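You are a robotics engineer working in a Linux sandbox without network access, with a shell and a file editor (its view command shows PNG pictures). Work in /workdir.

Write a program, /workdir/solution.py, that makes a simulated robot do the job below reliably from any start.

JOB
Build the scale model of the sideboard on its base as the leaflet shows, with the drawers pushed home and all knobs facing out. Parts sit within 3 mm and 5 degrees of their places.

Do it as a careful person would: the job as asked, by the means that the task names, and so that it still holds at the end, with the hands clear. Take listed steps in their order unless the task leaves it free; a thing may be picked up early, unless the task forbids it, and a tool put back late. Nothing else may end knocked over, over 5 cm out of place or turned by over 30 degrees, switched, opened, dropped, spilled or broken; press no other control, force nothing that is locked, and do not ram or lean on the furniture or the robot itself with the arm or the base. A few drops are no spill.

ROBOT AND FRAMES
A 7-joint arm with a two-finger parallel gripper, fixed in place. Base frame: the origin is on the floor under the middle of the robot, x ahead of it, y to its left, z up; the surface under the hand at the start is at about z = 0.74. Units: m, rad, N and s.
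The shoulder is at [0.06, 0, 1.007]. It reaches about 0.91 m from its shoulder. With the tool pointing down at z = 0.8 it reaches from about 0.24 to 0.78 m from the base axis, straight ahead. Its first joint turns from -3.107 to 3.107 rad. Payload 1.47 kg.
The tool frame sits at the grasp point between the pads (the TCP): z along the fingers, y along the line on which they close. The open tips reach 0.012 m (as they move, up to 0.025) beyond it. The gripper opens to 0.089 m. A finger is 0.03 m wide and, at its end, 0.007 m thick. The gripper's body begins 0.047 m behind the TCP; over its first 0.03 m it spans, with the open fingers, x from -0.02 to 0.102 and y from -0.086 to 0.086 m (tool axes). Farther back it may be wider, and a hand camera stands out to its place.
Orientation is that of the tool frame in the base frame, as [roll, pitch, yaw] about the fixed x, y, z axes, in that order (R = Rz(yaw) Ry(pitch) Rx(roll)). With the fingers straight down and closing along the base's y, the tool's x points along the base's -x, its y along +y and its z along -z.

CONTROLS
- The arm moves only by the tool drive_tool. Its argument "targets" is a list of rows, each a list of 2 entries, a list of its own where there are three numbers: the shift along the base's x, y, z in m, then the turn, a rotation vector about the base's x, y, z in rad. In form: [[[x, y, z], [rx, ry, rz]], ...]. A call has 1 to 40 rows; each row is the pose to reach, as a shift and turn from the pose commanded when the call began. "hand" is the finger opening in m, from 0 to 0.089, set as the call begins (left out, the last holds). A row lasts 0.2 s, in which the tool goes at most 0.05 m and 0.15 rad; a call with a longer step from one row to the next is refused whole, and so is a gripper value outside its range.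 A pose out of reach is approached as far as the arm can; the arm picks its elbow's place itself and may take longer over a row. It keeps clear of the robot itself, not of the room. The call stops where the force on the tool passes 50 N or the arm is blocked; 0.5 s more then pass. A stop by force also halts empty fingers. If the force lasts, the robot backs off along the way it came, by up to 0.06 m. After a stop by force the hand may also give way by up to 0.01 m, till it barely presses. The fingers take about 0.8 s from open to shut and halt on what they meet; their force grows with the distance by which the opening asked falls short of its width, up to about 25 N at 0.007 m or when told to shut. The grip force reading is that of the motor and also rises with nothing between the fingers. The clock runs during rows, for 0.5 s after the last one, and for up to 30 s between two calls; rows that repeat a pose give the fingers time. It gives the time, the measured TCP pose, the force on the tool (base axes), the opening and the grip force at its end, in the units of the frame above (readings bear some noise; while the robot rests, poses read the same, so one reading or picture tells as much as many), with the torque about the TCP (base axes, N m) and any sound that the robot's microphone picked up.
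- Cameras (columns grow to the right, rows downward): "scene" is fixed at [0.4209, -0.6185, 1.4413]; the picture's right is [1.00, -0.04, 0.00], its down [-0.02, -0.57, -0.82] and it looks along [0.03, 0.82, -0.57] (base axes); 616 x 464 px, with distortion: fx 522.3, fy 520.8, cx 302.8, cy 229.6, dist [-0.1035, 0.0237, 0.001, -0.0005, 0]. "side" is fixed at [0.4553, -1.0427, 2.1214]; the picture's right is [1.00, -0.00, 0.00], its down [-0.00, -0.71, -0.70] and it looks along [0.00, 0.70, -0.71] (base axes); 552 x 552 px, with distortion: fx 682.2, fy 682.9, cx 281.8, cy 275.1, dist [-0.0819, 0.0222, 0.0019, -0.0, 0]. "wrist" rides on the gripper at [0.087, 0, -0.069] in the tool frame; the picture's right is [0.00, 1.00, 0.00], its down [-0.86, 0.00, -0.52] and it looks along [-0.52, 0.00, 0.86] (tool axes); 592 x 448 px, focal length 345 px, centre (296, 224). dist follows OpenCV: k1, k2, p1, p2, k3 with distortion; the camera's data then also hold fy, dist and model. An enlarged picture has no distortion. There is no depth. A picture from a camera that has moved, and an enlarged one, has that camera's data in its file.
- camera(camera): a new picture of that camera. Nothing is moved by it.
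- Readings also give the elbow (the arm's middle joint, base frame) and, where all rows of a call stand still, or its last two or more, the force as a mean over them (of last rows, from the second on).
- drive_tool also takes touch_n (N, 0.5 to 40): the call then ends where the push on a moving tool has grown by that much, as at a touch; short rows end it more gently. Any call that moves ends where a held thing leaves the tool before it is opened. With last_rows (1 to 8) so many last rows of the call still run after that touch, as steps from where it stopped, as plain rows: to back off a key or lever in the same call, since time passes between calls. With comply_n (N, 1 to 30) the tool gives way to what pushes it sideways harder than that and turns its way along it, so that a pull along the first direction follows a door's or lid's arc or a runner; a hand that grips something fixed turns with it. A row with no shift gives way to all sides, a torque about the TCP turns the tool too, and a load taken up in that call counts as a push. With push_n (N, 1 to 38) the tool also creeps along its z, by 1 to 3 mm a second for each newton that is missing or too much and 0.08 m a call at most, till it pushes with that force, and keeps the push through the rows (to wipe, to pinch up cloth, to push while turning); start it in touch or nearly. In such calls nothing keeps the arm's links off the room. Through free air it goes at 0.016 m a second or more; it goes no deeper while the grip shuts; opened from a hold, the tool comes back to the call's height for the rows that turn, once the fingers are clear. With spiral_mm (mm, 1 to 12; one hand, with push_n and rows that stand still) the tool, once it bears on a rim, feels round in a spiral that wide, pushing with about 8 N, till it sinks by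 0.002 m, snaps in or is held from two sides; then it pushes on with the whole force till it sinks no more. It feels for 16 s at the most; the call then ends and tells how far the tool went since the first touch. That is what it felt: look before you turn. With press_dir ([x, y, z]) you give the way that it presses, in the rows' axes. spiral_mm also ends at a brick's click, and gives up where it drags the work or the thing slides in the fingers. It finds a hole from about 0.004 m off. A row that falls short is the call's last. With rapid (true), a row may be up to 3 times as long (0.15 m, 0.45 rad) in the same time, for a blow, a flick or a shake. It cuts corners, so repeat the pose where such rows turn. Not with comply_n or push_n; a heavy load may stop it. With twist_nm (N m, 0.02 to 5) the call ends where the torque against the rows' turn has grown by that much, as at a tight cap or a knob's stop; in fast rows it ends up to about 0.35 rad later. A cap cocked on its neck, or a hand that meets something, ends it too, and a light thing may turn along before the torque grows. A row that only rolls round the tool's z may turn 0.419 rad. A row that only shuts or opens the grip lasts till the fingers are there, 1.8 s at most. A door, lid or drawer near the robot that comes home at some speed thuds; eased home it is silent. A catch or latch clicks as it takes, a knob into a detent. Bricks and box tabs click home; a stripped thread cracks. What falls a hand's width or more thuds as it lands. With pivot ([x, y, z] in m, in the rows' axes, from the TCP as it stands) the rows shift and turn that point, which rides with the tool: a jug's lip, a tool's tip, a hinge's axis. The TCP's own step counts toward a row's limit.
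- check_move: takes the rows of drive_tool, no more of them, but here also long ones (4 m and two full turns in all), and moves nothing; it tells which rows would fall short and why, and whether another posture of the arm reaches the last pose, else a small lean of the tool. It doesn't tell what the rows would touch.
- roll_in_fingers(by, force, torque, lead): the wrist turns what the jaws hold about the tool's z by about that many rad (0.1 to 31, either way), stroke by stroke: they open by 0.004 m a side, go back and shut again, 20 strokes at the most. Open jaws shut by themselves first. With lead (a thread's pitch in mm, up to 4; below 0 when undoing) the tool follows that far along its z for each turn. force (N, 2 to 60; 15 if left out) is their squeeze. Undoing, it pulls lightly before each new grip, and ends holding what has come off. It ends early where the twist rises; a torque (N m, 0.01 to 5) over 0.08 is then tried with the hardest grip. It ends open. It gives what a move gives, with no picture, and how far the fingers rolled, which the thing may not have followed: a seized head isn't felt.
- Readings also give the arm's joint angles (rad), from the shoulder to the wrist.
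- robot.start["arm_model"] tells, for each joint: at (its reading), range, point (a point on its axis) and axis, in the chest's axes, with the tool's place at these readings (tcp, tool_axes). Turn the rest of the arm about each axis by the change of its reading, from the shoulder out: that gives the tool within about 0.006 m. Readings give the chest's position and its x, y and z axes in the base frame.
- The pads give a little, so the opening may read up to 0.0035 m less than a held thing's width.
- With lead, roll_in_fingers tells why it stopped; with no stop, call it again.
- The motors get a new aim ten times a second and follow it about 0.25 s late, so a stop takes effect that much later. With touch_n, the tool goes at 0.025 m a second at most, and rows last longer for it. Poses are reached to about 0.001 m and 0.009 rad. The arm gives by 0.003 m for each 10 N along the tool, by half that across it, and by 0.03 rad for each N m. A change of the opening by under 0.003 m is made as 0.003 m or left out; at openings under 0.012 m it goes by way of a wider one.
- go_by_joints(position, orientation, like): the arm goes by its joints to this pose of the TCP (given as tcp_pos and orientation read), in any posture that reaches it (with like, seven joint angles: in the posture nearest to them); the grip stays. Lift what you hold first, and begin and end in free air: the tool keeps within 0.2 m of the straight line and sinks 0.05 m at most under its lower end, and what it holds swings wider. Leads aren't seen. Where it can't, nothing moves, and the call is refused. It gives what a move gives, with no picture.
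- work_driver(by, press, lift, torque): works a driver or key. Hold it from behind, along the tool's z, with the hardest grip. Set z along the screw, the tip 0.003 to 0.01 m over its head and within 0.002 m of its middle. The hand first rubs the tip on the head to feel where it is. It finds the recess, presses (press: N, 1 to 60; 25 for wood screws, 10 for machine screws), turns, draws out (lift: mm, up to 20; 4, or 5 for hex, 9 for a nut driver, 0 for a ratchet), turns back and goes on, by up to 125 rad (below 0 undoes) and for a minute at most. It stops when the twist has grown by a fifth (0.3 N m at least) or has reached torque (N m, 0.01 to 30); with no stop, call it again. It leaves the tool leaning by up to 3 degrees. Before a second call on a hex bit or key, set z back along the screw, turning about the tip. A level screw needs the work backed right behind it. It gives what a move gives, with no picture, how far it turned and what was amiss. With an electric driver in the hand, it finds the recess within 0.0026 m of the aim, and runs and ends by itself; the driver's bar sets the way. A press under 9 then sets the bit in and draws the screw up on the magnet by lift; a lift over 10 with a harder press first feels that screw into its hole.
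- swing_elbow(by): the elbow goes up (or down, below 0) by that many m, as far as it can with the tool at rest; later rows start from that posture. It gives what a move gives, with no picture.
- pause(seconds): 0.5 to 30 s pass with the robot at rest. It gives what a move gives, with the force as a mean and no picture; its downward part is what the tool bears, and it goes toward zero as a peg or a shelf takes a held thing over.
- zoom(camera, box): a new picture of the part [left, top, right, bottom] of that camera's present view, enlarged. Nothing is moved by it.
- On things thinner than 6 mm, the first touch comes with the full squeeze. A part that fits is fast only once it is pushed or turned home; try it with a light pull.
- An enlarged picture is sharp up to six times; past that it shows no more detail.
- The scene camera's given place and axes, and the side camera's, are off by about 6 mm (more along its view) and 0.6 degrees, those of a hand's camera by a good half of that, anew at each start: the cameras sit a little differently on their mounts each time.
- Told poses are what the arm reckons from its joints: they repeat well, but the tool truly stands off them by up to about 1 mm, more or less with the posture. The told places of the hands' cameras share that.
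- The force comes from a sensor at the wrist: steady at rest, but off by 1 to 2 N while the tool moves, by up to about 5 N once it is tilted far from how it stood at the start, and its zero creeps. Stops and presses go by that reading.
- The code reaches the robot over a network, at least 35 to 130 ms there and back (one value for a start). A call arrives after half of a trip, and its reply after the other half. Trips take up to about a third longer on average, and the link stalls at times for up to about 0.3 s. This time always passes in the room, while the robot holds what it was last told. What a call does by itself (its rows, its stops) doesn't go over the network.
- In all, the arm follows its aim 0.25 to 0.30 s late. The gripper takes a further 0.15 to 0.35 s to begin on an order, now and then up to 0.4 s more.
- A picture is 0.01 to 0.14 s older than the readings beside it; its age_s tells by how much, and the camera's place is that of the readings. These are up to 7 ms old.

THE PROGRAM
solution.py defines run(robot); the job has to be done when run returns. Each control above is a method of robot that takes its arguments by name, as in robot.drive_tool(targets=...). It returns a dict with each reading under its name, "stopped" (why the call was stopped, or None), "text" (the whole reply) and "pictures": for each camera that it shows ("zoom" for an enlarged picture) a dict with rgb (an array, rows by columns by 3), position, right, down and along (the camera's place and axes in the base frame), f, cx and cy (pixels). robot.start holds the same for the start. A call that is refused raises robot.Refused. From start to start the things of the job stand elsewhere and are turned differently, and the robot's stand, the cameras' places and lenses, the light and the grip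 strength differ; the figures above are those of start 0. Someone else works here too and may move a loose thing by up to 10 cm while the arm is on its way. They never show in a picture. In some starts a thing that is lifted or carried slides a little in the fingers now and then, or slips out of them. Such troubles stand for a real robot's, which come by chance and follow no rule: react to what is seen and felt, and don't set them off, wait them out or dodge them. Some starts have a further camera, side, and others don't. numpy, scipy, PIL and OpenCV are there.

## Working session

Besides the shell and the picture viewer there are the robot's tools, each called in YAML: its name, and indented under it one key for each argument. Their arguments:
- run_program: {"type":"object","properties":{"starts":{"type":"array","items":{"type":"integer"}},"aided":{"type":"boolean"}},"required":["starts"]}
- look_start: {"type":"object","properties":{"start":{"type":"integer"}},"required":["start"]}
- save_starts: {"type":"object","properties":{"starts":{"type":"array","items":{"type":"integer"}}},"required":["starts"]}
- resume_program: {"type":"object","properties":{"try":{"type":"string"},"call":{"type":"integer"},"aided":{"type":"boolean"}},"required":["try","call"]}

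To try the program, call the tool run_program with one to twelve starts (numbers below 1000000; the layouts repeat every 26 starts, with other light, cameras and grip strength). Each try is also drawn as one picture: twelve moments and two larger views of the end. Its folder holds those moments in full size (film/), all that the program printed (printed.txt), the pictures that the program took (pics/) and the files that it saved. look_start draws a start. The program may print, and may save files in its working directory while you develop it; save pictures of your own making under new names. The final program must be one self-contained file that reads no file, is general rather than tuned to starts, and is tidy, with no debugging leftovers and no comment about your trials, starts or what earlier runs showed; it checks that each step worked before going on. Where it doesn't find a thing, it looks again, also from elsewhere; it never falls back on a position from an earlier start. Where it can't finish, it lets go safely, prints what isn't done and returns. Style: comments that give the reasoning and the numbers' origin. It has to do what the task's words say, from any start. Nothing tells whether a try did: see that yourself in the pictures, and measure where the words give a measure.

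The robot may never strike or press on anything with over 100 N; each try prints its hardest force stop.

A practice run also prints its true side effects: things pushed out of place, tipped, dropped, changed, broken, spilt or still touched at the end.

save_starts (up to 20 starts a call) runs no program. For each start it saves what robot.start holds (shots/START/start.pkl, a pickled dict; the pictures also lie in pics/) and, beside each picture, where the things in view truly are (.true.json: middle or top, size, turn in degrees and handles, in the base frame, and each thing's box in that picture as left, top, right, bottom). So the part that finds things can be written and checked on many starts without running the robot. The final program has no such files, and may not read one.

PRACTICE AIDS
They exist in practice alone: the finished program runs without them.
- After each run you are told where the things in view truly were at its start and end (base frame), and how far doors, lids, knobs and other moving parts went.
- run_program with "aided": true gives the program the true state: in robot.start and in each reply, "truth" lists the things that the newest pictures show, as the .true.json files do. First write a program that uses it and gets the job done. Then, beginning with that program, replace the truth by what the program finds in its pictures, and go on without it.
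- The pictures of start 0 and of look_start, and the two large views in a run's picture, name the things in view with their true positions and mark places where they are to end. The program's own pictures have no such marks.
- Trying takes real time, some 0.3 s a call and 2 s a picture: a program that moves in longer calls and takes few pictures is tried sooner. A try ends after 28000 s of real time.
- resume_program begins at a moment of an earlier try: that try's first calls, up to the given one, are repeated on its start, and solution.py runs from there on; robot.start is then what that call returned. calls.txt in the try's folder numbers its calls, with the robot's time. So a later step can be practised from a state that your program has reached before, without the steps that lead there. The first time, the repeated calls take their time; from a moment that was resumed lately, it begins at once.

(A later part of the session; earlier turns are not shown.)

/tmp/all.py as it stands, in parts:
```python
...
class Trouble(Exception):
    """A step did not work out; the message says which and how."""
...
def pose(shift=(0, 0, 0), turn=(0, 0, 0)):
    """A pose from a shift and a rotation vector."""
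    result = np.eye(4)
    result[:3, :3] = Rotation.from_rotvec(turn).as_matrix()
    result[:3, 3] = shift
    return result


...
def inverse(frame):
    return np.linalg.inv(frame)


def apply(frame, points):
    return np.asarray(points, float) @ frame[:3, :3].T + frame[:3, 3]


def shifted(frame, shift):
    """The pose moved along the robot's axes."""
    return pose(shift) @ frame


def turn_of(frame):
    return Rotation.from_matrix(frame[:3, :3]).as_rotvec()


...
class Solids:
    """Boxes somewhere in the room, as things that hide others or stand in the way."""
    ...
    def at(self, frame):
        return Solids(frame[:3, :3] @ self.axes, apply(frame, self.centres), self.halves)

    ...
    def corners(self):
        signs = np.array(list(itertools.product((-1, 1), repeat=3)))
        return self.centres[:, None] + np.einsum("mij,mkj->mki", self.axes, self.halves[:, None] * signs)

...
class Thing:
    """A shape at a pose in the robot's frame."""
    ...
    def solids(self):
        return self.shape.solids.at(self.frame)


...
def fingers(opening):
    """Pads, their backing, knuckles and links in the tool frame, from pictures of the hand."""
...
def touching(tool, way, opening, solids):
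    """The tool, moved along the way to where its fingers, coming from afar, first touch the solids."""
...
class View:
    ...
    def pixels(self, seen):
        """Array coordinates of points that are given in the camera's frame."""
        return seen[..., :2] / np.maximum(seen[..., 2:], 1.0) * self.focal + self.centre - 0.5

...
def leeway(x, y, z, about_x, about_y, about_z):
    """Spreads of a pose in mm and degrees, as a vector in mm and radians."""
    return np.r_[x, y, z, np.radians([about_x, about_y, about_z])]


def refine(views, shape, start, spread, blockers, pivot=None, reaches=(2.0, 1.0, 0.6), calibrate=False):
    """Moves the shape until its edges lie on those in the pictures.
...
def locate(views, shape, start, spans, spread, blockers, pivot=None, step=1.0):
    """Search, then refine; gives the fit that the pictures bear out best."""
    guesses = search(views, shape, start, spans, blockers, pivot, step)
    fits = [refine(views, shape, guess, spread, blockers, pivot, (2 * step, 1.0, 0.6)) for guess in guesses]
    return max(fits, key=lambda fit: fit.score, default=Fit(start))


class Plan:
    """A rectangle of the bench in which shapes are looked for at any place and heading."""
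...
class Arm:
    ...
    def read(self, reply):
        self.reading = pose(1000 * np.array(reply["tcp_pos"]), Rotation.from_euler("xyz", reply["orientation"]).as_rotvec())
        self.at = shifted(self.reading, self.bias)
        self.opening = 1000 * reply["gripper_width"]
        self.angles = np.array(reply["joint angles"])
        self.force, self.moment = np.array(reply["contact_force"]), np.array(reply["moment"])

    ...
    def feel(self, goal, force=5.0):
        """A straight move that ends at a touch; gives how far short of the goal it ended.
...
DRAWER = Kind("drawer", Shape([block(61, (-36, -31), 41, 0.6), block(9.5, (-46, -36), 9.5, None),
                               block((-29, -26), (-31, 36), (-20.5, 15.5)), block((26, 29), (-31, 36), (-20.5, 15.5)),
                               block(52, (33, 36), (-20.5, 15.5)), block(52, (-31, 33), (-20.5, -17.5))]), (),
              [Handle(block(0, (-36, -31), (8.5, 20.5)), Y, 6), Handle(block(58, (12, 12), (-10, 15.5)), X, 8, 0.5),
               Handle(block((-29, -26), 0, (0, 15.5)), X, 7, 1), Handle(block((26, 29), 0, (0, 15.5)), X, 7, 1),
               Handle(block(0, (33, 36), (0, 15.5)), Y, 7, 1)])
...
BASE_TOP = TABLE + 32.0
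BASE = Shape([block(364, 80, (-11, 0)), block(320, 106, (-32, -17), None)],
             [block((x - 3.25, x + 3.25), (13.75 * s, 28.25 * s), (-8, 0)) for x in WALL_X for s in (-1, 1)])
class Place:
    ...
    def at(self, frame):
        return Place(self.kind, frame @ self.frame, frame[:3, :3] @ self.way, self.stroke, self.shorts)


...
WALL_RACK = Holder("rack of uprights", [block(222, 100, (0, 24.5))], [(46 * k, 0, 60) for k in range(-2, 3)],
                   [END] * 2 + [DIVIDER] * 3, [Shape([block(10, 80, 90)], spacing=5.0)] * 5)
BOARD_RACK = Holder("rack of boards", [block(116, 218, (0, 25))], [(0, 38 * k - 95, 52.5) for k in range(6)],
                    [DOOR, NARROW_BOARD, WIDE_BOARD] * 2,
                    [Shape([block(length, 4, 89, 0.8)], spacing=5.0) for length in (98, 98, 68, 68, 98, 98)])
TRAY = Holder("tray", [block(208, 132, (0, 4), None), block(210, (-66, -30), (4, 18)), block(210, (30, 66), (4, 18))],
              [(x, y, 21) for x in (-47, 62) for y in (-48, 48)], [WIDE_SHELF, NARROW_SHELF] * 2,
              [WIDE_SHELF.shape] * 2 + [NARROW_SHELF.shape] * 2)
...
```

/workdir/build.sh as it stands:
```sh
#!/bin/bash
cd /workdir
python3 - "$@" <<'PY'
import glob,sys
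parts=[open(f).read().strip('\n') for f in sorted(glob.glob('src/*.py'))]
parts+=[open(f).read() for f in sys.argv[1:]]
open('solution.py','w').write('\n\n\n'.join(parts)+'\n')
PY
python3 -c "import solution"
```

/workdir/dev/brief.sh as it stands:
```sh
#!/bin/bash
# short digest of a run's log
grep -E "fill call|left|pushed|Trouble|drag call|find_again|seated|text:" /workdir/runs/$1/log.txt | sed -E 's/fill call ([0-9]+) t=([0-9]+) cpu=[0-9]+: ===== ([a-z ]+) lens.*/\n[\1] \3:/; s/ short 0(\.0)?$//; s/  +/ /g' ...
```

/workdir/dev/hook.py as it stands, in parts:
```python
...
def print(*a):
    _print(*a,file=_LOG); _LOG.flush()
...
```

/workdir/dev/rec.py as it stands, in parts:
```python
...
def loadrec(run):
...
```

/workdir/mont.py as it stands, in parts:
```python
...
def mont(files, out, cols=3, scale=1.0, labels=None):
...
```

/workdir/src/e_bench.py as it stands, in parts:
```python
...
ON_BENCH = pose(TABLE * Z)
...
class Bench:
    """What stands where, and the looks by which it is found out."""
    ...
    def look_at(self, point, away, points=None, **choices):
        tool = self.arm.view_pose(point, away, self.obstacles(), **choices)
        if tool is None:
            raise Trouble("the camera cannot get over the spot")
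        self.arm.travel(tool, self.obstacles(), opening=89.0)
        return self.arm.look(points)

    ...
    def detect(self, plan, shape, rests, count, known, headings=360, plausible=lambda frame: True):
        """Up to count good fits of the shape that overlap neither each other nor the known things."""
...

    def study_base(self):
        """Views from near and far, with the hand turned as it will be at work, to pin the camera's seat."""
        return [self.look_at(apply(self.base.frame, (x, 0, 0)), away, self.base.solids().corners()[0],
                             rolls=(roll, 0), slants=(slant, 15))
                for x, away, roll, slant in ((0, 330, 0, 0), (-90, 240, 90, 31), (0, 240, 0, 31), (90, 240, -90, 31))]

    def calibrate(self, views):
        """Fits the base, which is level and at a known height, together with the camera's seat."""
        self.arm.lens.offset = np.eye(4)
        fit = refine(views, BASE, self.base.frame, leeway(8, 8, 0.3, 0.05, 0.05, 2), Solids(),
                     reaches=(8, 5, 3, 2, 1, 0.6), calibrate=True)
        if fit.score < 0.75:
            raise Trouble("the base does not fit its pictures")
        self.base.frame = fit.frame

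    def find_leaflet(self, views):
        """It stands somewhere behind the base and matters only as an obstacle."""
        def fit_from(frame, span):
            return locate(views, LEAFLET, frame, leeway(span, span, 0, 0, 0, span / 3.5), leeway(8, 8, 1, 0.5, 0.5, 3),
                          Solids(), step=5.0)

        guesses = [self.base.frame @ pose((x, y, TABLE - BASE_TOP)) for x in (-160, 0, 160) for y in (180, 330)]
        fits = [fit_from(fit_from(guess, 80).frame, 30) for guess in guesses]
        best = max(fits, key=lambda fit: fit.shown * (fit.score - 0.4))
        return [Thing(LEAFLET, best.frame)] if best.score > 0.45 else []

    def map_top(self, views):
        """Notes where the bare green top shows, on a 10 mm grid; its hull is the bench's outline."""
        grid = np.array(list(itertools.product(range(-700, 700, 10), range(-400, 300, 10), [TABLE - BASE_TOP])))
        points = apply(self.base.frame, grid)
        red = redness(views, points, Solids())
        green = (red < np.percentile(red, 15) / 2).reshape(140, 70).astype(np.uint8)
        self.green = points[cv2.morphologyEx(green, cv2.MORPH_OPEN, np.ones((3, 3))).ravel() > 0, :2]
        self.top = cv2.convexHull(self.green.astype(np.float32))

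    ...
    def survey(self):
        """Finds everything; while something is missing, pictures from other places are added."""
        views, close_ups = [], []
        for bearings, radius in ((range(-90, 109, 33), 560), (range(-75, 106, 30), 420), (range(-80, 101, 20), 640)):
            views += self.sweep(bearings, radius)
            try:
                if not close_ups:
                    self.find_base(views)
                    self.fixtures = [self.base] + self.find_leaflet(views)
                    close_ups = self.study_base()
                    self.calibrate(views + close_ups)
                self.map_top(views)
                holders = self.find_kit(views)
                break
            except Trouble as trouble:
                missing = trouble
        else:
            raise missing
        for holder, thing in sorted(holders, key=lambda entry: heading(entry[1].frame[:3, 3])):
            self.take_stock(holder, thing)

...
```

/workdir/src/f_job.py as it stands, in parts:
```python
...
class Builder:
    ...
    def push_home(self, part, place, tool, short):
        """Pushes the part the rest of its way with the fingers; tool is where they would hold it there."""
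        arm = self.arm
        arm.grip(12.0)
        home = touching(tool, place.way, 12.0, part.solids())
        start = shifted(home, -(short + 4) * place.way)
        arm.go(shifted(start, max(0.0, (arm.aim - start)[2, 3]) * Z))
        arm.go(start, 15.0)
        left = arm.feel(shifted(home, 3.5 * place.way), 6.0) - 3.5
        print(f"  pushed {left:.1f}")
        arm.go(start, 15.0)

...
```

View /workdir/v/a.png

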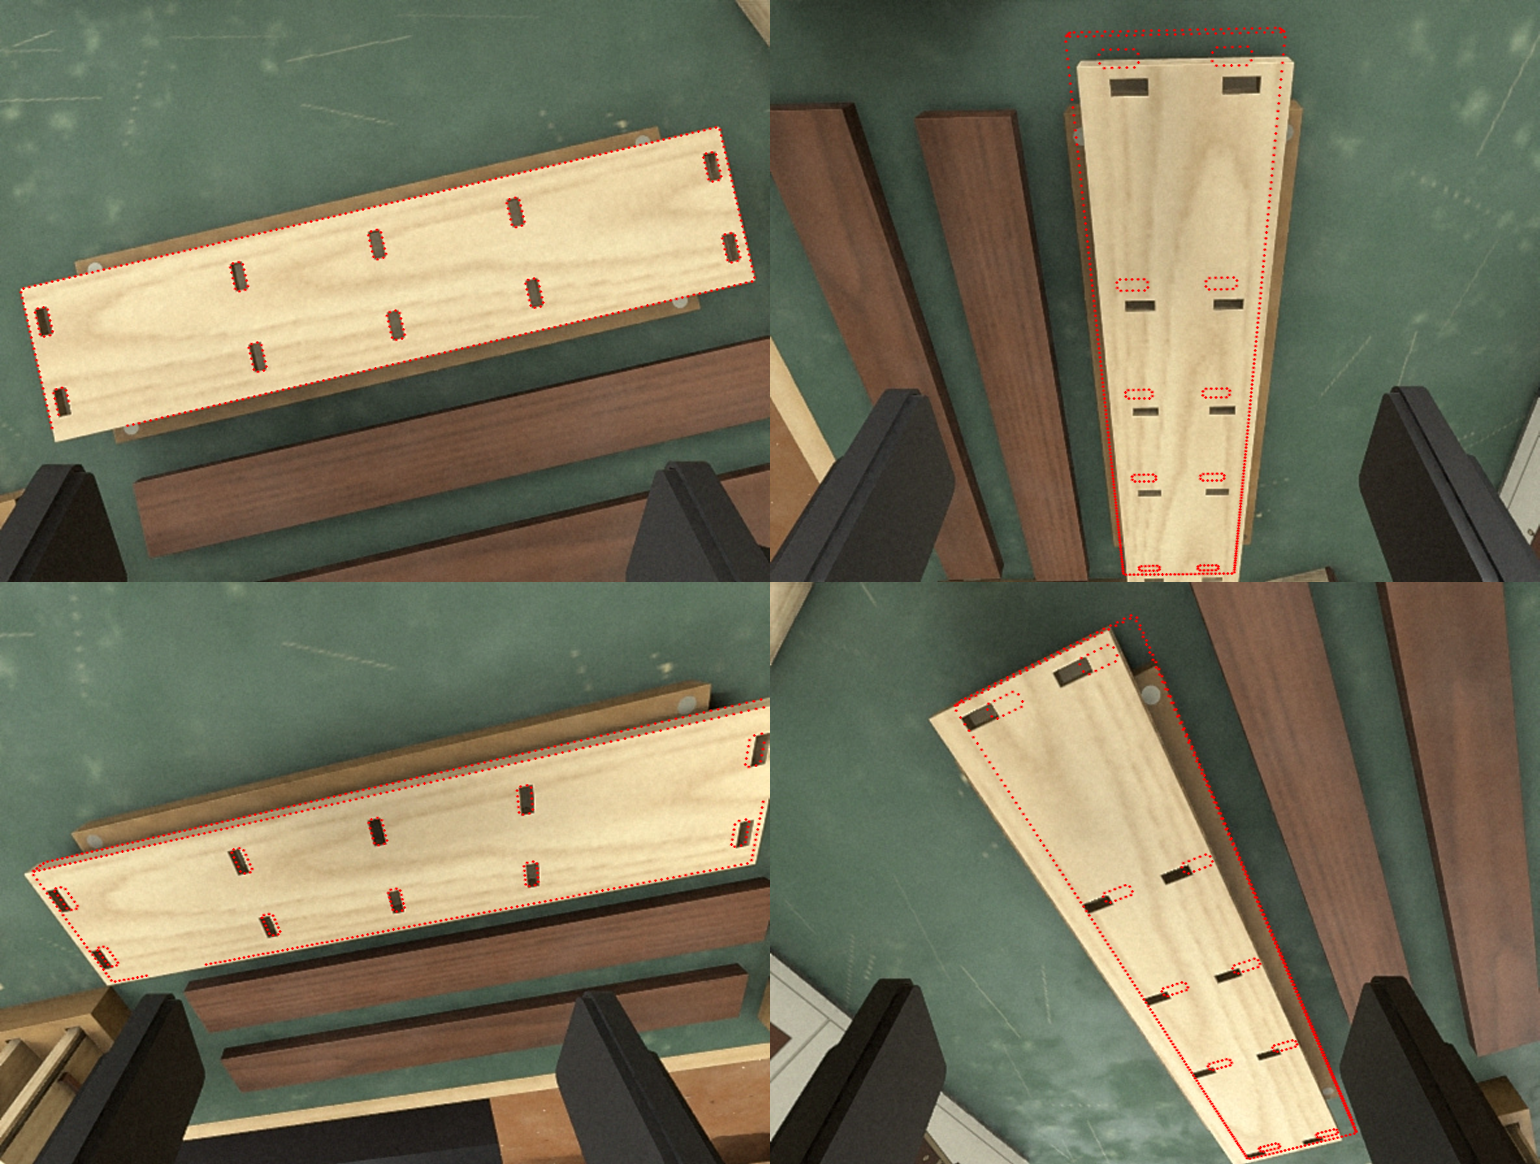

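```bash
cd /workdir && python3 - <<'EOF'
def sub(f,a,b):
    s=open(f).read(); assert s.count(a)==1,(f,a,s.count(a)); open(f,'w').write(s.replace(a,b))
s=open('src/e_bench.py').read()
a=s.index('    def study_base(self):'); b=s.index('    def find_leaflet')
s=s[:a]+'''    def calibrate(self, views):
        """Fits the base, which is level and at a known height, together with the camera's seat.

        It takes views from near and far, with the hand turned as it will be at work. The seat is
        off by up to 10 mm, too far for the edges to draw it in. So the base is first found in
        each view by itself: the shift of the camera that makes these agree is the first guess.
        """
        lens, base = self.arm.lens, self.base
        lens.offset = np.eye(4)
        rows, places, close_ups = [np.r_[0, 0, 0, 3 * Z]], [3 * BASE_TOP], []
        for x, away, roll, slant in ((0, 330, 0, 0), (-90, 240, 90, 31), (0, 240, 0, 31), (90, 240, -90, 31)):
            view = self.look_at(apply(base.frame, (x, 0, 0)), away, rolls=(roll, 0), slants=(slant, 15))
            fit = locate([view], BASE, base.frame, leeway(24, 24, 12, 0, 0, 1), leeway(5, 5, 5, 0.3, 0.3, 1),
                         Solids(), step=2.0)
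            close_ups.append(view)
            if fit.score > 0.7:
                rows += list(np.c_[-view.told[:3, :3], np.eye(3)])
                places += list(fit.frame[:3, 3])
        guess = np.linalg.lstsq(np.r_[rows, 0.1 * np.eye(6)[:3]], np.r_[places, 0, 0, 0], rcond=None)[0]
        lens.offset = pose(guess[:3])
        fit = refine(views + close_ups, BASE, pose((*guess[3:5], BASE_TOP), turn_of(base.frame)),
                     leeway(8, 8, 0.3, 0.05, 0.05, 2), Solids(), reaches=(6, 4, 3, 2, 1, 0.6), calibrate=True)
        if fit.score < 0.75:
            lens.offset = np.eye(4)
            raise Trouble("the base does not fit its pictures")
        base.frame = fit.frame

'''+s[b:]
open('src/e_bench.py','w').write(s)
sub('src/e_bench.py','''        views, close_ups = [], []
''','''        views, calibrated = [], False
''')
sub('src/e_bench.py','''                if not close_ups:
''','''                if not calibrated:
''')
sub('src/e_bench.py','''                    close_ups = self.study_base()
                    self.calibrate(views + close_ups)
''','''                    self.calibrate(views)
                    calibrated = True
''')
sub('src/f_job.py','''        home = touching(tool, place.way, 12.0, part.solids())
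        start = shifted(home, -(short + 4) * place.way)''','''        # A drawer is pushed by its knob, a plank on its middle.
        tool = shifted(tool, -9 * Z * (part.kind is DRAWER))
        home = touching(tool, place.way, 12.0, part.solids())
        start = shifted(home, -(short + 5) * place.way)''')
sub('src/f_job.py','''left = arm.feel(shifted(home, 3.5 * place.way), 6.0) - 3.5''','''left = arm.feel(shifted(home, 5 * place.way), 6.0) - 5''')
EOF
cat > dev/t12.py <<'EOF'
from dev.rec import *
V,rec,lens=loadrec('011_start3')
r=rec[0]
class A: pass
arm=A(); arm.lens=lens
b=Bench(arm); b.base=Thing(BASE,r['start']); it=iter([8,9,10,11]); b.look_at=lambda *a,**k: V[next(it)]
b.calibrate([V[i] for i in range(1,8)])
print(ps(lens.offset),ps(b.base.frame))
def fing(v,s=1.3):
    img=cv2.resize(v.image.astype(np.uint8),None,fx=s,fy=s)
    for c in fingers(88.8).at(v.tool).corners()[[0,1,5,6]]:
        p=apply(inverse(v.camera),c); u=(v.pixels(p)+.5)*s
        cv2.polylines(img,[cv2.convexHull(u.astype(np.int32))],True,(255,255,0),1)
    return img[300:]
V0,_,_=loadrec('011_start0')
mont([fing(V[7]),fing(V0[1])],'v/a.png',2,1)
b.fixtures=[b.base]; 
views=[V[i] for i in range(1,8)]
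plan=Plan(views,b.base.frame,(-750,800),(-350,480))
for h in (TRAY,BOARD_RACK,WALL_RACK):
    print([(ps(f.frame),round(f.score,2)) for f in b.detect(plan,h.full,[ON_BENCH],1,[b.base],360)])
EOF
python3 -m dev.t12
```

```text
(1.8 -6.2 6.1 | 0.3 -0.1 0.2) (484.1 -99.9 772.0 | -0.0 -0.0 -89.9)
[('(578.2 264.0 739.6 | 0.0 -0.1 -112.8)', np.float64(0.96))]
[('(390.2 -390.2 740.2 | 0.0 0.1 89.6)', np.float64(0.9))]
[('(365.7 222.3 740.2 | -0.1 0.1 -88.5)', np.float64(0.75))]
```

View /workdir/v/a.png

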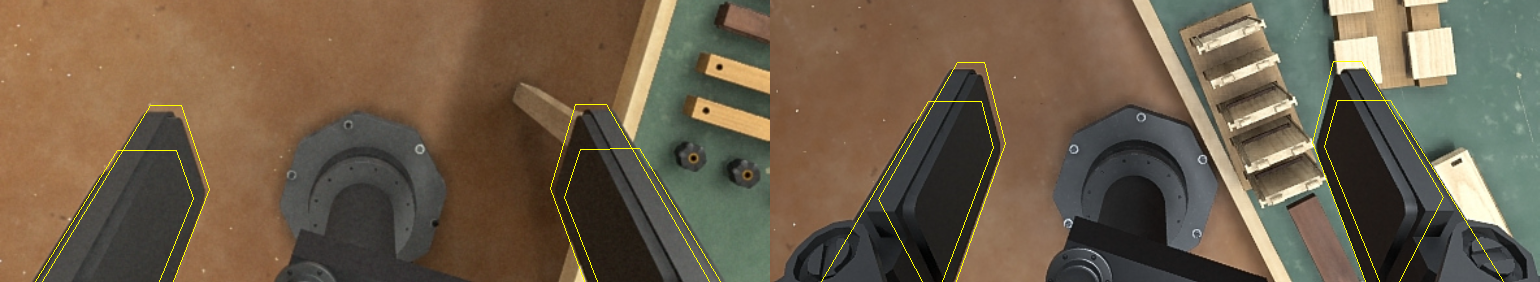

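```bash
cd /workdir && ./build.sh dev/hook.py
```

```text
(no output)
```

run_program:
  starts: [1,2,3,4,5,6]

```text
start 1: the program ran to its end; ended at 862 s after 515 calls; force stops 0; side effects: none; picture: runs/012_start1/film.png
truly, at the start (base frame, m): model end middle [0.015, 0.581, 0.8], turned -41.0 degrees; model divider middle [-0.02, 0.611, 0.8], turned -41.0 degrees; model divider middle [0.05, 0.55, 0.8], turned -41.0 degrees; model divider middle [0.119, 0.49, 0.8], turned -41.0 degrees; model end middle [0.085, 0.52, 0.8], turned 139.0 degrees; wide model shelf middle [0.156, 0.706, 0.761], turned -39.0 degrees; wide model backboard middle [0.637, 0.251, 0.793], turned -37.0 degrees; narrow model shelf middle [0.241, 0.638, 0.761], turned -39.0 degrees; narrow model backboard middle [0.591, 0.19, 0.793], turned -37.0 degrees; narrow model shelf middle [0.301, 0.713, 0.761], turned -39.0 degrees; narrow model backboard middle [0.614, 0.22, 0.793], turned -37.0 degrees; wide model shelf middle [0.216, 0.781, 0.761], turned -39.0 degrees; wide model backboard middle [0.659, 0.281, 0.793], turned -37.0 degrees; model drawer middle [0.684, 0.084, 0.76], turned 51.0 degrees; model drawer middle [0.74, 0.34, 0.76], turned -37.0 degrees; model drawer middle [0.844, 0.137, 0.76], turned -44.0 degrees
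truly, at the end (base frame, m): model end middle [0.293, 0.536, 0.817], turned -45.0 degrees; model divider middle [0.465, 0.363, 0.817], turned 135.0 degrees; model divider middle [0.414, 0.414, 0.817], turned -45.0 degrees; model divider middle [0.363, 0.465, 0.817], turned -45.0 degrees; model end middle [0.536, 0.292, 0.817], turned 135.0 degrees; wide model shelf middle [0.327, 0.501, 0.817], turned -45.0 degrees; wide model backboard middle [0.352, 0.526, 0.817], turned -45.0 degrees; narrow model shelf middle [0.389, 0.44, 0.817], turned -45.0 degrees; narrow model backboard middle [0.414, 0.464, 0.817], turned -45.0 degrees; narrow model shelf middle [0.44, 0.388, 0.817], turned -45.0 degrees; narrow model backboard middle [0.465, 0.413, 0.817], turned -45.0 degrees; wide model shelf middle [0.216, 0.781, 0.761], turned -39.0 degrees; wide model backboard middle [0.526, 0.352, 0.817], turned -45.0 degrees; model drawer middle [0.383, 0.433, 0.792], turned -45.0 degrees; model drawer middle [0.434, 0.383, 0.792], turned -45.0 degrees; model drawer middle [0.383, 0.433, 0.84], turned -45.0 degrees
gave up: no wide shelf can be reached
trouble t=708 the door does not go in
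gave up: the door does not go in
end t=862 cpu=82

start 2: the program ran to its end; ended at 832 s after 495 calls; force stops 0; side effects: none; picture: runs/012_start2/film.png
truly, at the start (base frame, m): model end middle [0.07, 0.483, 0.8], turned -36.0 degrees; model divider middle [0.034, 0.51, 0.8], turned -36.0 degrees; model divider middle [0.108, 0.456, 0.8], turned -36.0 degrees; model divider middle [0.182, 0.401, 0.8], turned -36.0 degrees; model end middle [0.145, 0.428, 0.8], turned 144.0 degrees; wide model shelf middle [0.21, 0.569, 0.761], turned -36.0 degrees; wide model backboard middle [0.655, 0.113, 0.793], turned -45.0 degrees; narrow model shelf middle [0.298, 0.505, 0.761], turned -36.0 degrees; narrow model backboard middle [0.602, 0.06, 0.793], turned -45.0 degrees; narrow model shelf middle [0.355, 0.582, 0.761], turned -36.0 degrees; narrow model backboard middle [0.628, 0.087, 0.793], turned -45.0 degrees; wide model shelf middle [0.267, 0.647, 0.761], turned -36.0 degrees; wide model backboard middle [0.682, 0.14, 0.793], turned -45.0 degrees; model drawer middle [0.642, -0.103, 0.76], turned 52.0 degrees; model drawer middle [0.763, 0.189, 0.76], turned -164.0 degrees; model drawer middle [0.766, -0.031, 0.76], turned -100.0 degrees
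truly, at the end (base frame, m): model end middle [0.07, 0.483, 0.8], turned -36.0 degrees; model divider middle [0.034, 0.51, 0.8], turned -36.0 degrees; model divider middle [0.449, 0.308, 0.817], turned -45.0 degrees; model divider middle [0.398, 0.359, 0.817], turned -45.0 degrees; model end middle [0.571, 0.186, 0.817], turned 135.0 degrees; wide model shelf middle [0.361, 0.396, 0.775], turned -45.0 degrees; wide model backboard middle [0.387, 0.42, 0.817], turned -45.0 degrees; narrow model shelf middle [0.424, 0.334, 0.817], turned -45.0 degrees; narrow model backboard middle [0.449, 0.358, 0.817], turned -45.0 degrees; narrow model shelf middle [0.518, 0.322, 0.762], turned -46.0 degrees; narrow model backboard middle [0.576, 0.367, 0.742], turned 115.0 degrees; wide model shelf middle [0.535, 0.222, 0.775], turned -45.0 degrees; wide model backboard middle [0.561, 0.246, 0.817], turned -45.0 degrees; model drawer middle [0.418, 0.328, 0.792], turned -44.0 degrees; model drawer middle [0.418, 0.328, 0.84], turned -45.0 degrees; model drawer middle [0.471, 0.28, 0.792], turned -43.0 degrees
trouble t=153 the fingers did not close on the end
gave up: a end is lost
trouble t=196 the divider is not where it was
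gave up: a divider is lost
trouble t=592 the arm stopped on its way: stopped in row 4: the held thing left the tool; the commanded pose is now the 
end t=832 cpu=82

start 3: the program ran to its end; ended at 755 s after 417 calls; force stops 0; side effects: none; picture: runs/012_start3/film.png
truly, at the start (base frame, m): model end middle [0.366, 0.269, 0.8], turned -88.0 degrees; model divider middle [0.365, 0.314, 0.8], turned -88.0 degrees; model divider middle [0.367, 0.222, 0.8], turned -88.0 degrees; model divider middle [0.37, 0.13, 0.8], turned -88.0 degrees; model end middle [0.369, 0.176, 0.8], turned 92.0 degrees; wide model shelf middle [0.554, 0.325, 0.761], turned -113.0 degrees; wide model backboard middle [0.448, -0.39, 0.793], turned -90.0 degrees; narrow model shelf middle [0.511, 0.225, 0.761], turned -113.0 degrees; narrow model backboard middle [0.372, -0.39, 0.793], turned -90.0 degrees; narrow model shelf middle [0.6, 0.188, 0.761], turned -113.0 degrees; narrow model backboard middle [0.41, -0.39, 0.793], turned -90.0 degrees; wide model shelf middle [0.642, 0.288, 0.761], turned -113.0 degrees; wide model backboard middle [0.486, -0.391, 0.793], turned -90.0 degrees; model drawer middle [0.59, -0.358, 0.76], turned 113.0 degrees; model drawer middle [0.442, -0.566, 0.76], turned 73.0 degrees; model drawer middle [0.678, -0.521, 0.76], turned 150.0 degrees
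truly, at the end (base frame, m): model end middle [0.486, 0.072, 0.817], turned -90.0 degrees; model divider middle [0.486, -0.172, 0.817], turned -90.0 degrees; model divider middle [0.486, -0.1, 0.817], turned -90.0 degrees; model divider middle [0.486, -0.028, 0.817], turned -90.0 degrees; model end middle [0.486, -0.272, 0.817], turned 90.0 degrees; wide model shelf middle [0.486, 0.023, 0.817], turned -90.0 degrees; wide model backboard middle [0.52, 0.023, 0.817], turned -90.0 degrees; narrow model shelf middle [0.486, -0.064, 0.817], turned -90.0 degrees; narrow model backboard middle [0.521, -0.064, 0.817], turned -90.0 degrees; narrow model shelf middle [0.486, -0.136, 0.817], turned -90.0 degrees; narrow model backboard middle [0.521, -0.136, 0.817], turned -90.0 degrees; wide model shelf middle [0.486, -0.223, 0.817], turned -90.0 degrees; wide model backboard middle [0.521, -0.223, 0.817], turned -90.0 degrees; model drawer middle [0.477, -0.136, 0.792], turned -90.0 degrees; model drawer middle [0.478, -0.064, 0.792], turned -90.0 degrees; model drawer middle [0.478, -0.064, 0.84], turned -90.0 degrees
trouble t=495 the arm stopped on its way: stopped in row 8: the held thing left the tool; the commanded pose is now the 
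end t=755 cpu=73

start 4: the program ran to its end; ended at 977 s after 599 calls; force stops 0; side effects: none; picture: runs/012_start4/film.png
truly, at the start (base frame, m): model end middle [0.127, 0.43, 0.8], turned -40.0 degrees; model divider middle [0.092, 0.459, 0.8], turned -40.0 degrees; model divider middle [0.163, 0.4, 0.8], turned -40.0 degrees; model divider middle [0.233, 0.341, 0.8], turned -40.0 degrees; model end middle [0.198, 0.37, 0.8], turned 140.0 degrees; wide model shelf middle [0.263, 0.561, 0.761], turned -38.0 degrees; wide model backboard middle [0.723, 0.036, 0.793], turned -42.0 degrees; narrow model shelf middle [0.349, 0.494, 0.761], turned -38.0 degrees; narrow model backboard middle [0.672, -0.021, 0.793], turned -42.0 degrees; narrow model shelf middle [0.408, 0.57, 0.761], turned -38.0 degrees; narrow model backboard middle [0.698, 0.007, 0.793], turned -42.0 degrees; wide model shelf middle [0.323, 0.637, 0.761], turned -38.0 degrees; wide model backboard middle [0.748, 0.064, 0.793], turned -42.0 degrees; model drawer middle [0.845, -0.051, 0.76], turned 55.0 degrees; model drawer middle [0.713, -0.213, 0.76], turned -38.0 degrees; model drawer middle [0.755, 0.207, 0.76], turned 167.0 degrees
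truly, at the end (base frame, m): model end middle [0.398, 0.359, 0.817], turned -45.0 degrees; model divider middle [0.571, 0.186, 0.817], turned -45.0 degrees; model divider middle [0.52, 0.237, 0.817], turned -45.0 degrees; model divider middle [0.469, 0.288, 0.817], turned -45.0 degrees; model end middle [0.642, 0.116, 0.817], turned 135.0 degrees; wide model shelf middle [0.433, 0.325, 0.817], turned -45.0 degrees; wide model backboard middle [0.458, 0.349, 0.817], turned -45.0 degrees; narrow model shelf middle [0.495, 0.263, 0.817], turned -45.0 degrees; narrow model backboard middle [0.52, 0.288, 0.817], turned -45.0 degrees; narrow model shelf middle [0.546, 0.212, 0.817], turned -45.0 degrees; narrow model backboard middle [0.697, 0.008, 0.793], turned -41.0 degrees; wide model shelf middle [0.607, 0.15, 0.817], turned -45.0 degrees; wide model backboard middle [0.632, 0.175, 0.817], turned -45.0 degrees; model drawer middle [0.489, 0.257, 0.84], turned -45.0 degrees; model drawer middle [0.489, 0.257, 0.792], turned -44.0 degrees; model drawer middle [0.542, 0.208, 0.792], turned -45.0 degrees
trouble t=486 the narrow backboard did not come up
gave up: a narrow backboard is lost
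trouble t=886 the top plank does not go in
end t=977 cpu=75

start 5: the program ran to its end; ended at 764 s after 431 calls; force stops 0; side effects: none; picture: runs/012_start5/film.png
truly, at the start (base frame, m): model end middle [0.352, 0.428, 0.8], turned -82.0 degrees; model divider middle [0.346, 0.473, 0.8], turned -82.0 degrees; model divider middle [0.359, 0.382, 0.8], turned -82.0 degrees; model divider middle [0.371, 0.291, 0.8], turned -82.0 degrees; model end middle [0.365, 0.336, 0.8], turned 98.0 degrees; wide model shelf middle [0.48, 0.398, 0.761], turned -93.0 degrees; wide model backboard middle [0.425, -0.283, 0.793], turned -79.0 degrees; narrow model shelf middle [0.475, 0.29, 0.761], turned -93.0 degrees; narrow model backboard middle [0.351, -0.298, 0.793], turned -79.0 degrees; narrow model shelf middle [0.571, 0.285, 0.761], turned -93.0 degrees; narrow model backboard middle [0.388, -0.291, 0.793], turned -79.0 degrees; wide model shelf middle [0.575, 0.394, 0.761], turned -93.0 degrees; wide model backboard middle [0.463, -0.276, 0.793], turned -79.0 degrees; model drawer middle [0.53, -0.424, 0.76], turned -94.0 degrees; model drawer middle [0.694, -0.338, 0.76], turned 175.0 degrees; model drawer middle [0.324, -0.47, 0.76], turned 15.0 degrees
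truly, at the end (base frame, m): model end middle [0.486, -0.172, 0.817], turned 90.0 degrees; model divider middle [0.486, -0.072, 0.817], turned 90.0 degrees; model divider middle [0.486, 0.0, 0.817], turned -90.0 degrees; model divider middle [0.485, 0.072, 0.817], turned -90.0 degrees; model end middle [0.485, 0.172, 0.817], turned -90.0 degrees; wide model shelf middle [0.485, 0.123, 0.817], turned -90.0 degrees; wide model backboard middle [0.52, 0.123, 0.817], turned -90.0 degrees; narrow model shelf middle [0.486, 0.036, 0.817], turned -90.0 degrees; narrow model backboard middle [0.521, 0.036, 0.817], turned -90.0 degrees; narrow model shelf middle [0.486, -0.036, 0.817], turned -90.0 degrees; narrow model backboard middle [0.521, -0.036, 0.817], turned -90.0 degrees; wide model shelf middle [0.486, -0.123, 0.817], turned -90.0 degrees; wide model backboard middle [0.52, -0.123, 0.817], turned -90.0 degrees; model drawer middle [0.477, 0.036, 0.792], turned -90.0 degrees; model drawer middle [0.477, -0.036, 0.792], turned -90.0 degrees; model drawer middle [0.478, 0.036, 0.84], turned -90.0 degrees
end t=764 cpu=73

start 6: the program ran to its end; ended at 847 s after 457 calls; force stops 0; side effects: none; picture: runs/012_start6/film.png
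truly, at the start (base frame, m): model end middle [0.023, 0.517, 0.8], turned -38.0 degrees; model divider middle [-0.013, 0.545, 0.8], turned -38.0 degrees; model divider middle [0.059, 0.488, 0.8], turned -38.0 degrees; model divider middle [0.131, 0.431, 0.8], turned -38.0 degrees; model end middle [0.096, 0.46, 0.8], turned 142.0 degrees; wide model shelf middle [0.145, 0.632, 0.761], turned -50.0 degrees; wide model backboard middle [0.619, 0.16, 0.793], turned -49.0 degrees; narrow model shelf middle [0.216, 0.548, 0.761], turned -50.0 degrees; narrow model backboard middle [0.562, 0.109, 0.793], turned -49.0 degrees; narrow model shelf middle [0.289, 0.61, 0.761], turned -50.0 degrees; narrow model backboard middle [0.59, 0.134, 0.793], turned -49.0 degrees; wide model shelf middle [0.219, 0.694, 0.761], turned -50.0 degrees; wide model backboard middle [0.647, 0.185, 0.793], turned -49.0 degrees; model drawer middle [0.904, 0.144, 0.76], turned -4.0 degrees; model drawer middle [0.501, -0.045, 0.76], turned 61.0 degrees; model drawer middle [0.601, 0.334, 0.76], turned -132.0 degrees
truly, at the end (base frame, m): model end middle [0.293, 0.465, 0.817], turned -45.0 degrees; model divider middle [0.465, 0.292, 0.817], turned -45.0 degrees; model divider middle [0.414, 0.343, 0.817], turned -45.0 degrees; model divider middle [0.363, 0.394, 0.817], turned -45.0 degrees; model end middle [0.536, 0.221, 0.817], turned 135.0 degrees; wide model shelf middle [0.328, 0.43, 0.817], turned -45.0 degrees; wide model backboard middle [0.526, 0.281, 0.817], turned 135.0 degrees; narrow model shelf middle [0.389, 0.369, 0.817], turned -45.0 degrees; narrow model backboard middle [0.464, 0.342, 0.817], turned 135.0 degrees; narrow model shelf middle [0.44, 0.318, 0.817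], turned -45.0 degrees; narrow model backboard middle [0.414, 0.393, 0.817], turned 135.0 degrees; wide model shelf middle [0.501, 0.256, 0.817], turned -45.0 degrees; wide model backboard middle [0.352, 0.455, 0.817], turned 135.0 degrees; model drawer middle [0.383, 0.363, 0.84], turned -45.0 degrees; model drawer middle [0.433, 0.312, 0.792], turned -45.0 degrees; model drawer middle [0.383, 0.363, 0.792], turned -45.0 degrees
trouble t=756 the top plank is not where it was
trouble t=793 the top plank has slid too far in the fingers
end t=847 cpu=75
```

```bash
cd /workdir; sed -i 's/s\/  +\/ \/g'"'"' |/s\/  +\/ \/g; s\/ moment .*\/\/'"'"' |/' dev/brief.sh; for s in 1 2; do echo "== $s"; dev/brief.sh 012_start$s 520 | sed -E 's/seated: \[[^]]*\] [0-9.]+ [0-9.]+//'; done
```

```text
== 1
;[43] end:; left 0.1; 
[59] end:; left -0.1; 
[75] divider:; left 5.3 push [ 0.1 -0.1 0. ]; left 5.3; left 0.4; 
[98] divider:; left 6.1 push [-0.8 -0.1 -1.8]; left 6.1; left 6.8 push [ 0. 0.1 -2.6]; left 6.8; left 5.5 push [-2.4 -0.6 -2.9]; left 5.0 push [-1.2 -1.1 -0.7]; left -0.2; 
[130] divider:; left 0.1; 
[146] wide shelf:; left 0.4; 
[162] narrow shelf:; left 1.7 push [-0. -1.3 -2.6]; left 0.2; 
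[182] narrow shelf:;drag call 182 t=349 cpu=60: narrow shelf at (-290.8 131.9 -11.2 | 0.2 -0.2 6.4) by [ 21. -21. -0.] tool [ 71. 753. 789. 70. -5. -14.]; left 46.1 push [-0.8 0.3 -2.2]; left 46.1; left 46.4 push [-1. 0.3 -1.9]; left 46.4; left -0.0; 
[215] wide shelf:;Trouble (gave up): no wide shelf can be reached
[217] wide backboard:; left 0.3; 
[233] narrow backboard:; left -0.4; 
[249] narrow backboard:; left 0.2; 
[265] wide backboard:; left 0.9; 
[281] drawer:; left 0.0 short 12; pushed -5.0; 
[302] drawer:; left 0.0 short 12; pushed -5.0; 
[323] drawer:; left -1.6; 
[339] door:; left 0.1; 
[355] door:; left 89.8 push [ 0.1 0.2 -2.4]; left 89.8; left 89.6 push [ 0. 0.7 -2.6]; left 89.6; left 89.7 push [-0.1 0.5 -2.3]; left 89.7; left 90.1 push [ 0. 0.2 -2.6]; left 90.1; left 89.8 push [-0.1 0.2 -2.8]; left 89.8; left 89.5 push [ 0.1 0.3 -3.8]; left 89.5;Trouble: the door does not go in; left 19.5 push [-0.8 0.4 -2.1]; left 19.4 push [ 0.3 -0.3 -2.2]; left 19.4; left 19.5 push [-0.4 0.1 -2.6]; left 19.5; left 20.4 push [-0.1 0.8 -3.1]; left 21.0 push [ 0.1 0.1 -2.1]; left 21.0; left 19.5 push [-0.4 0.1
[435] top plank:; left 6.6 push [ 0.2 -0.1 -3.3]; left 6.6; left 6.6 push [ 0.1 0.3 -3.3]; left 6.6; left 5.5 push [ 0.2 1.1 -2.9]; left 4.4 push [ 0.2 0.4 -0.3]; left 4.4; left 6.4 push [ 0.1 0.5 -3.5]; left 6.4; left 5.7 push [ 0.3 1.1 -2.8]; left 4.9 push [ 0.6 0.8 -2.8]; left -0.5; 
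[483] top plank:;drag call 483 t=818 cpu=80: top plank at (-10.4 -104.3 -26.8 | 0.0 0.1 6.7) by [-21. -21. 0.] tool [ 52. 441. 775. -90. 0. 0.]; left 0.0 short 4.7; pushed 7.2; ;
== 2
 call 31 t=103 text: out of reach, approached as far as the arm can: row 15 (row 15: joint 1 at its end (1 is at the shoulder); short by 0.018 m and 0.035 rad)
[42] end:; left 0.0; 
[58] end:; call 59 t=148 text: out of reach, approached as far as the arm can: row 11 (row 11: joint 1 at its end (1 is at the shoulder); short by 0.037 m and 0.017 rad); call 61 t=149 text: out of reach, approached as far as the arm can: row 1 (row 1: joint 1 at its end (1 is at the shoulder); short by 0.033 m and 0.017 rad); call 62 t=152 text: out of reach, approached as far as the arm can: row 8 (row 8: joint 1 at its end (1 is at the shoulder); short by 0.005 m and 0.0 rad);Trouble: the fingers did not close o
[87] divider:; call 88 t=193 text: out of reach, approached as far as the arm can: row 21 (row 21: joint 1 at its end (1 is at the shoulder); short by 0.01 m and 0.017 rad);Trouble: the divider is not where it was;find_again call 92 t=198 cpu=57: divider at (34.3 510.4 799.6 | 0.2 -0.0 -36.5);Trouble (gave up): a divider is lost
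[114] divider:; call 115 t=239 text: out of reach, approached as far as the arm can: row 22 (row 22: joint 1 at its end (1 is at the shoulder); short by 0.037 m and 0.07 rad); left 5.3 push [-0.4 1.1 -0.8]; left -0.1; 
[134] divider:; left 6.8 push [ 1.1 0.6 -2.7]; left 6.8 push [-0.4 -0.1 -2.7]; left 6.8; left 5.2 push [ 0.4 -0.3 0.4]; left 5.2; left 7.3 push [-0.1 -0.1 -3.1]; left 7.3; left 7.0 push [-0.1 0. -2.8]; left 7.0; left 7.1 push [-0.4 0.1 -3. ]; left 7.1; left -0.0; 
[178] wide shelf:; left 0.2; 
[194] narrow shelf:; left 0.4; 
[210] narrow shelf:; left -0.3; 
[226] wide shelf:; left -0.7; 
[242] wide backboard:; left 0.5; 
[258] narrow backboard:; left 0.6; 
[274] narrow backboard:; left 0.3; 
[290] wide backboard:; left 0.5; 
[306] drawer:; left 60.5 push [-1. 4.1 -1.2]; left 60.3 push [ 0.6 4.3 -1.6]; left 0.0 short 12; pushed -5.0; 
[333] drawer:; call 340 t=592 drive_tool stopped: stopped in row 4: the held thing left the tool; the commanded pose is now the measured one F=[0.4, -0.4, 1.1] w=0.0;Trouble: the arm stopped on its way: stopped in row 4: the held thing left the tool; the commanded pose is now the measured one;find_again call 342 t=594 cpu=73: drawer at (771.0 -31.5 760.7 | 0.0 -0.3 -100.0); left 60.8 push [ 0.5 4.7 -1.3]; left 0.0 short 12; pushed -5.0; 
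[370] drawer:; left -3.5; 
[386] door:; left 90.0 push [ 0.6 1.3 -0.8]; left 89.4 push [-0.2 0.8 -2.6]; left 88.4 push [-0.2 0.2 0.5]; left 88.4; left 89.9 push [-0.2 0.1 -1.5]; left 89.9; left 88.7 push [0.1 0.6 0.2]; left 88.7; left 0.4; 
[424] door:; left 0.3; 
[440] top plank:; left 4.4 push [ 0.1 0.1 -0.2]; left 4.4; left -0.4; 
[463] top plank:;drag call 463 t=787 cpu=81: top plank at (-13.5 -96.0 -26.4 | 0.1 -0.1 3.9) by [-32. -32. 0.] tool [ 39. 400. 776. -80. 3. -15.]; left 0.0 short 4.7; pushed 0.1; ;
```

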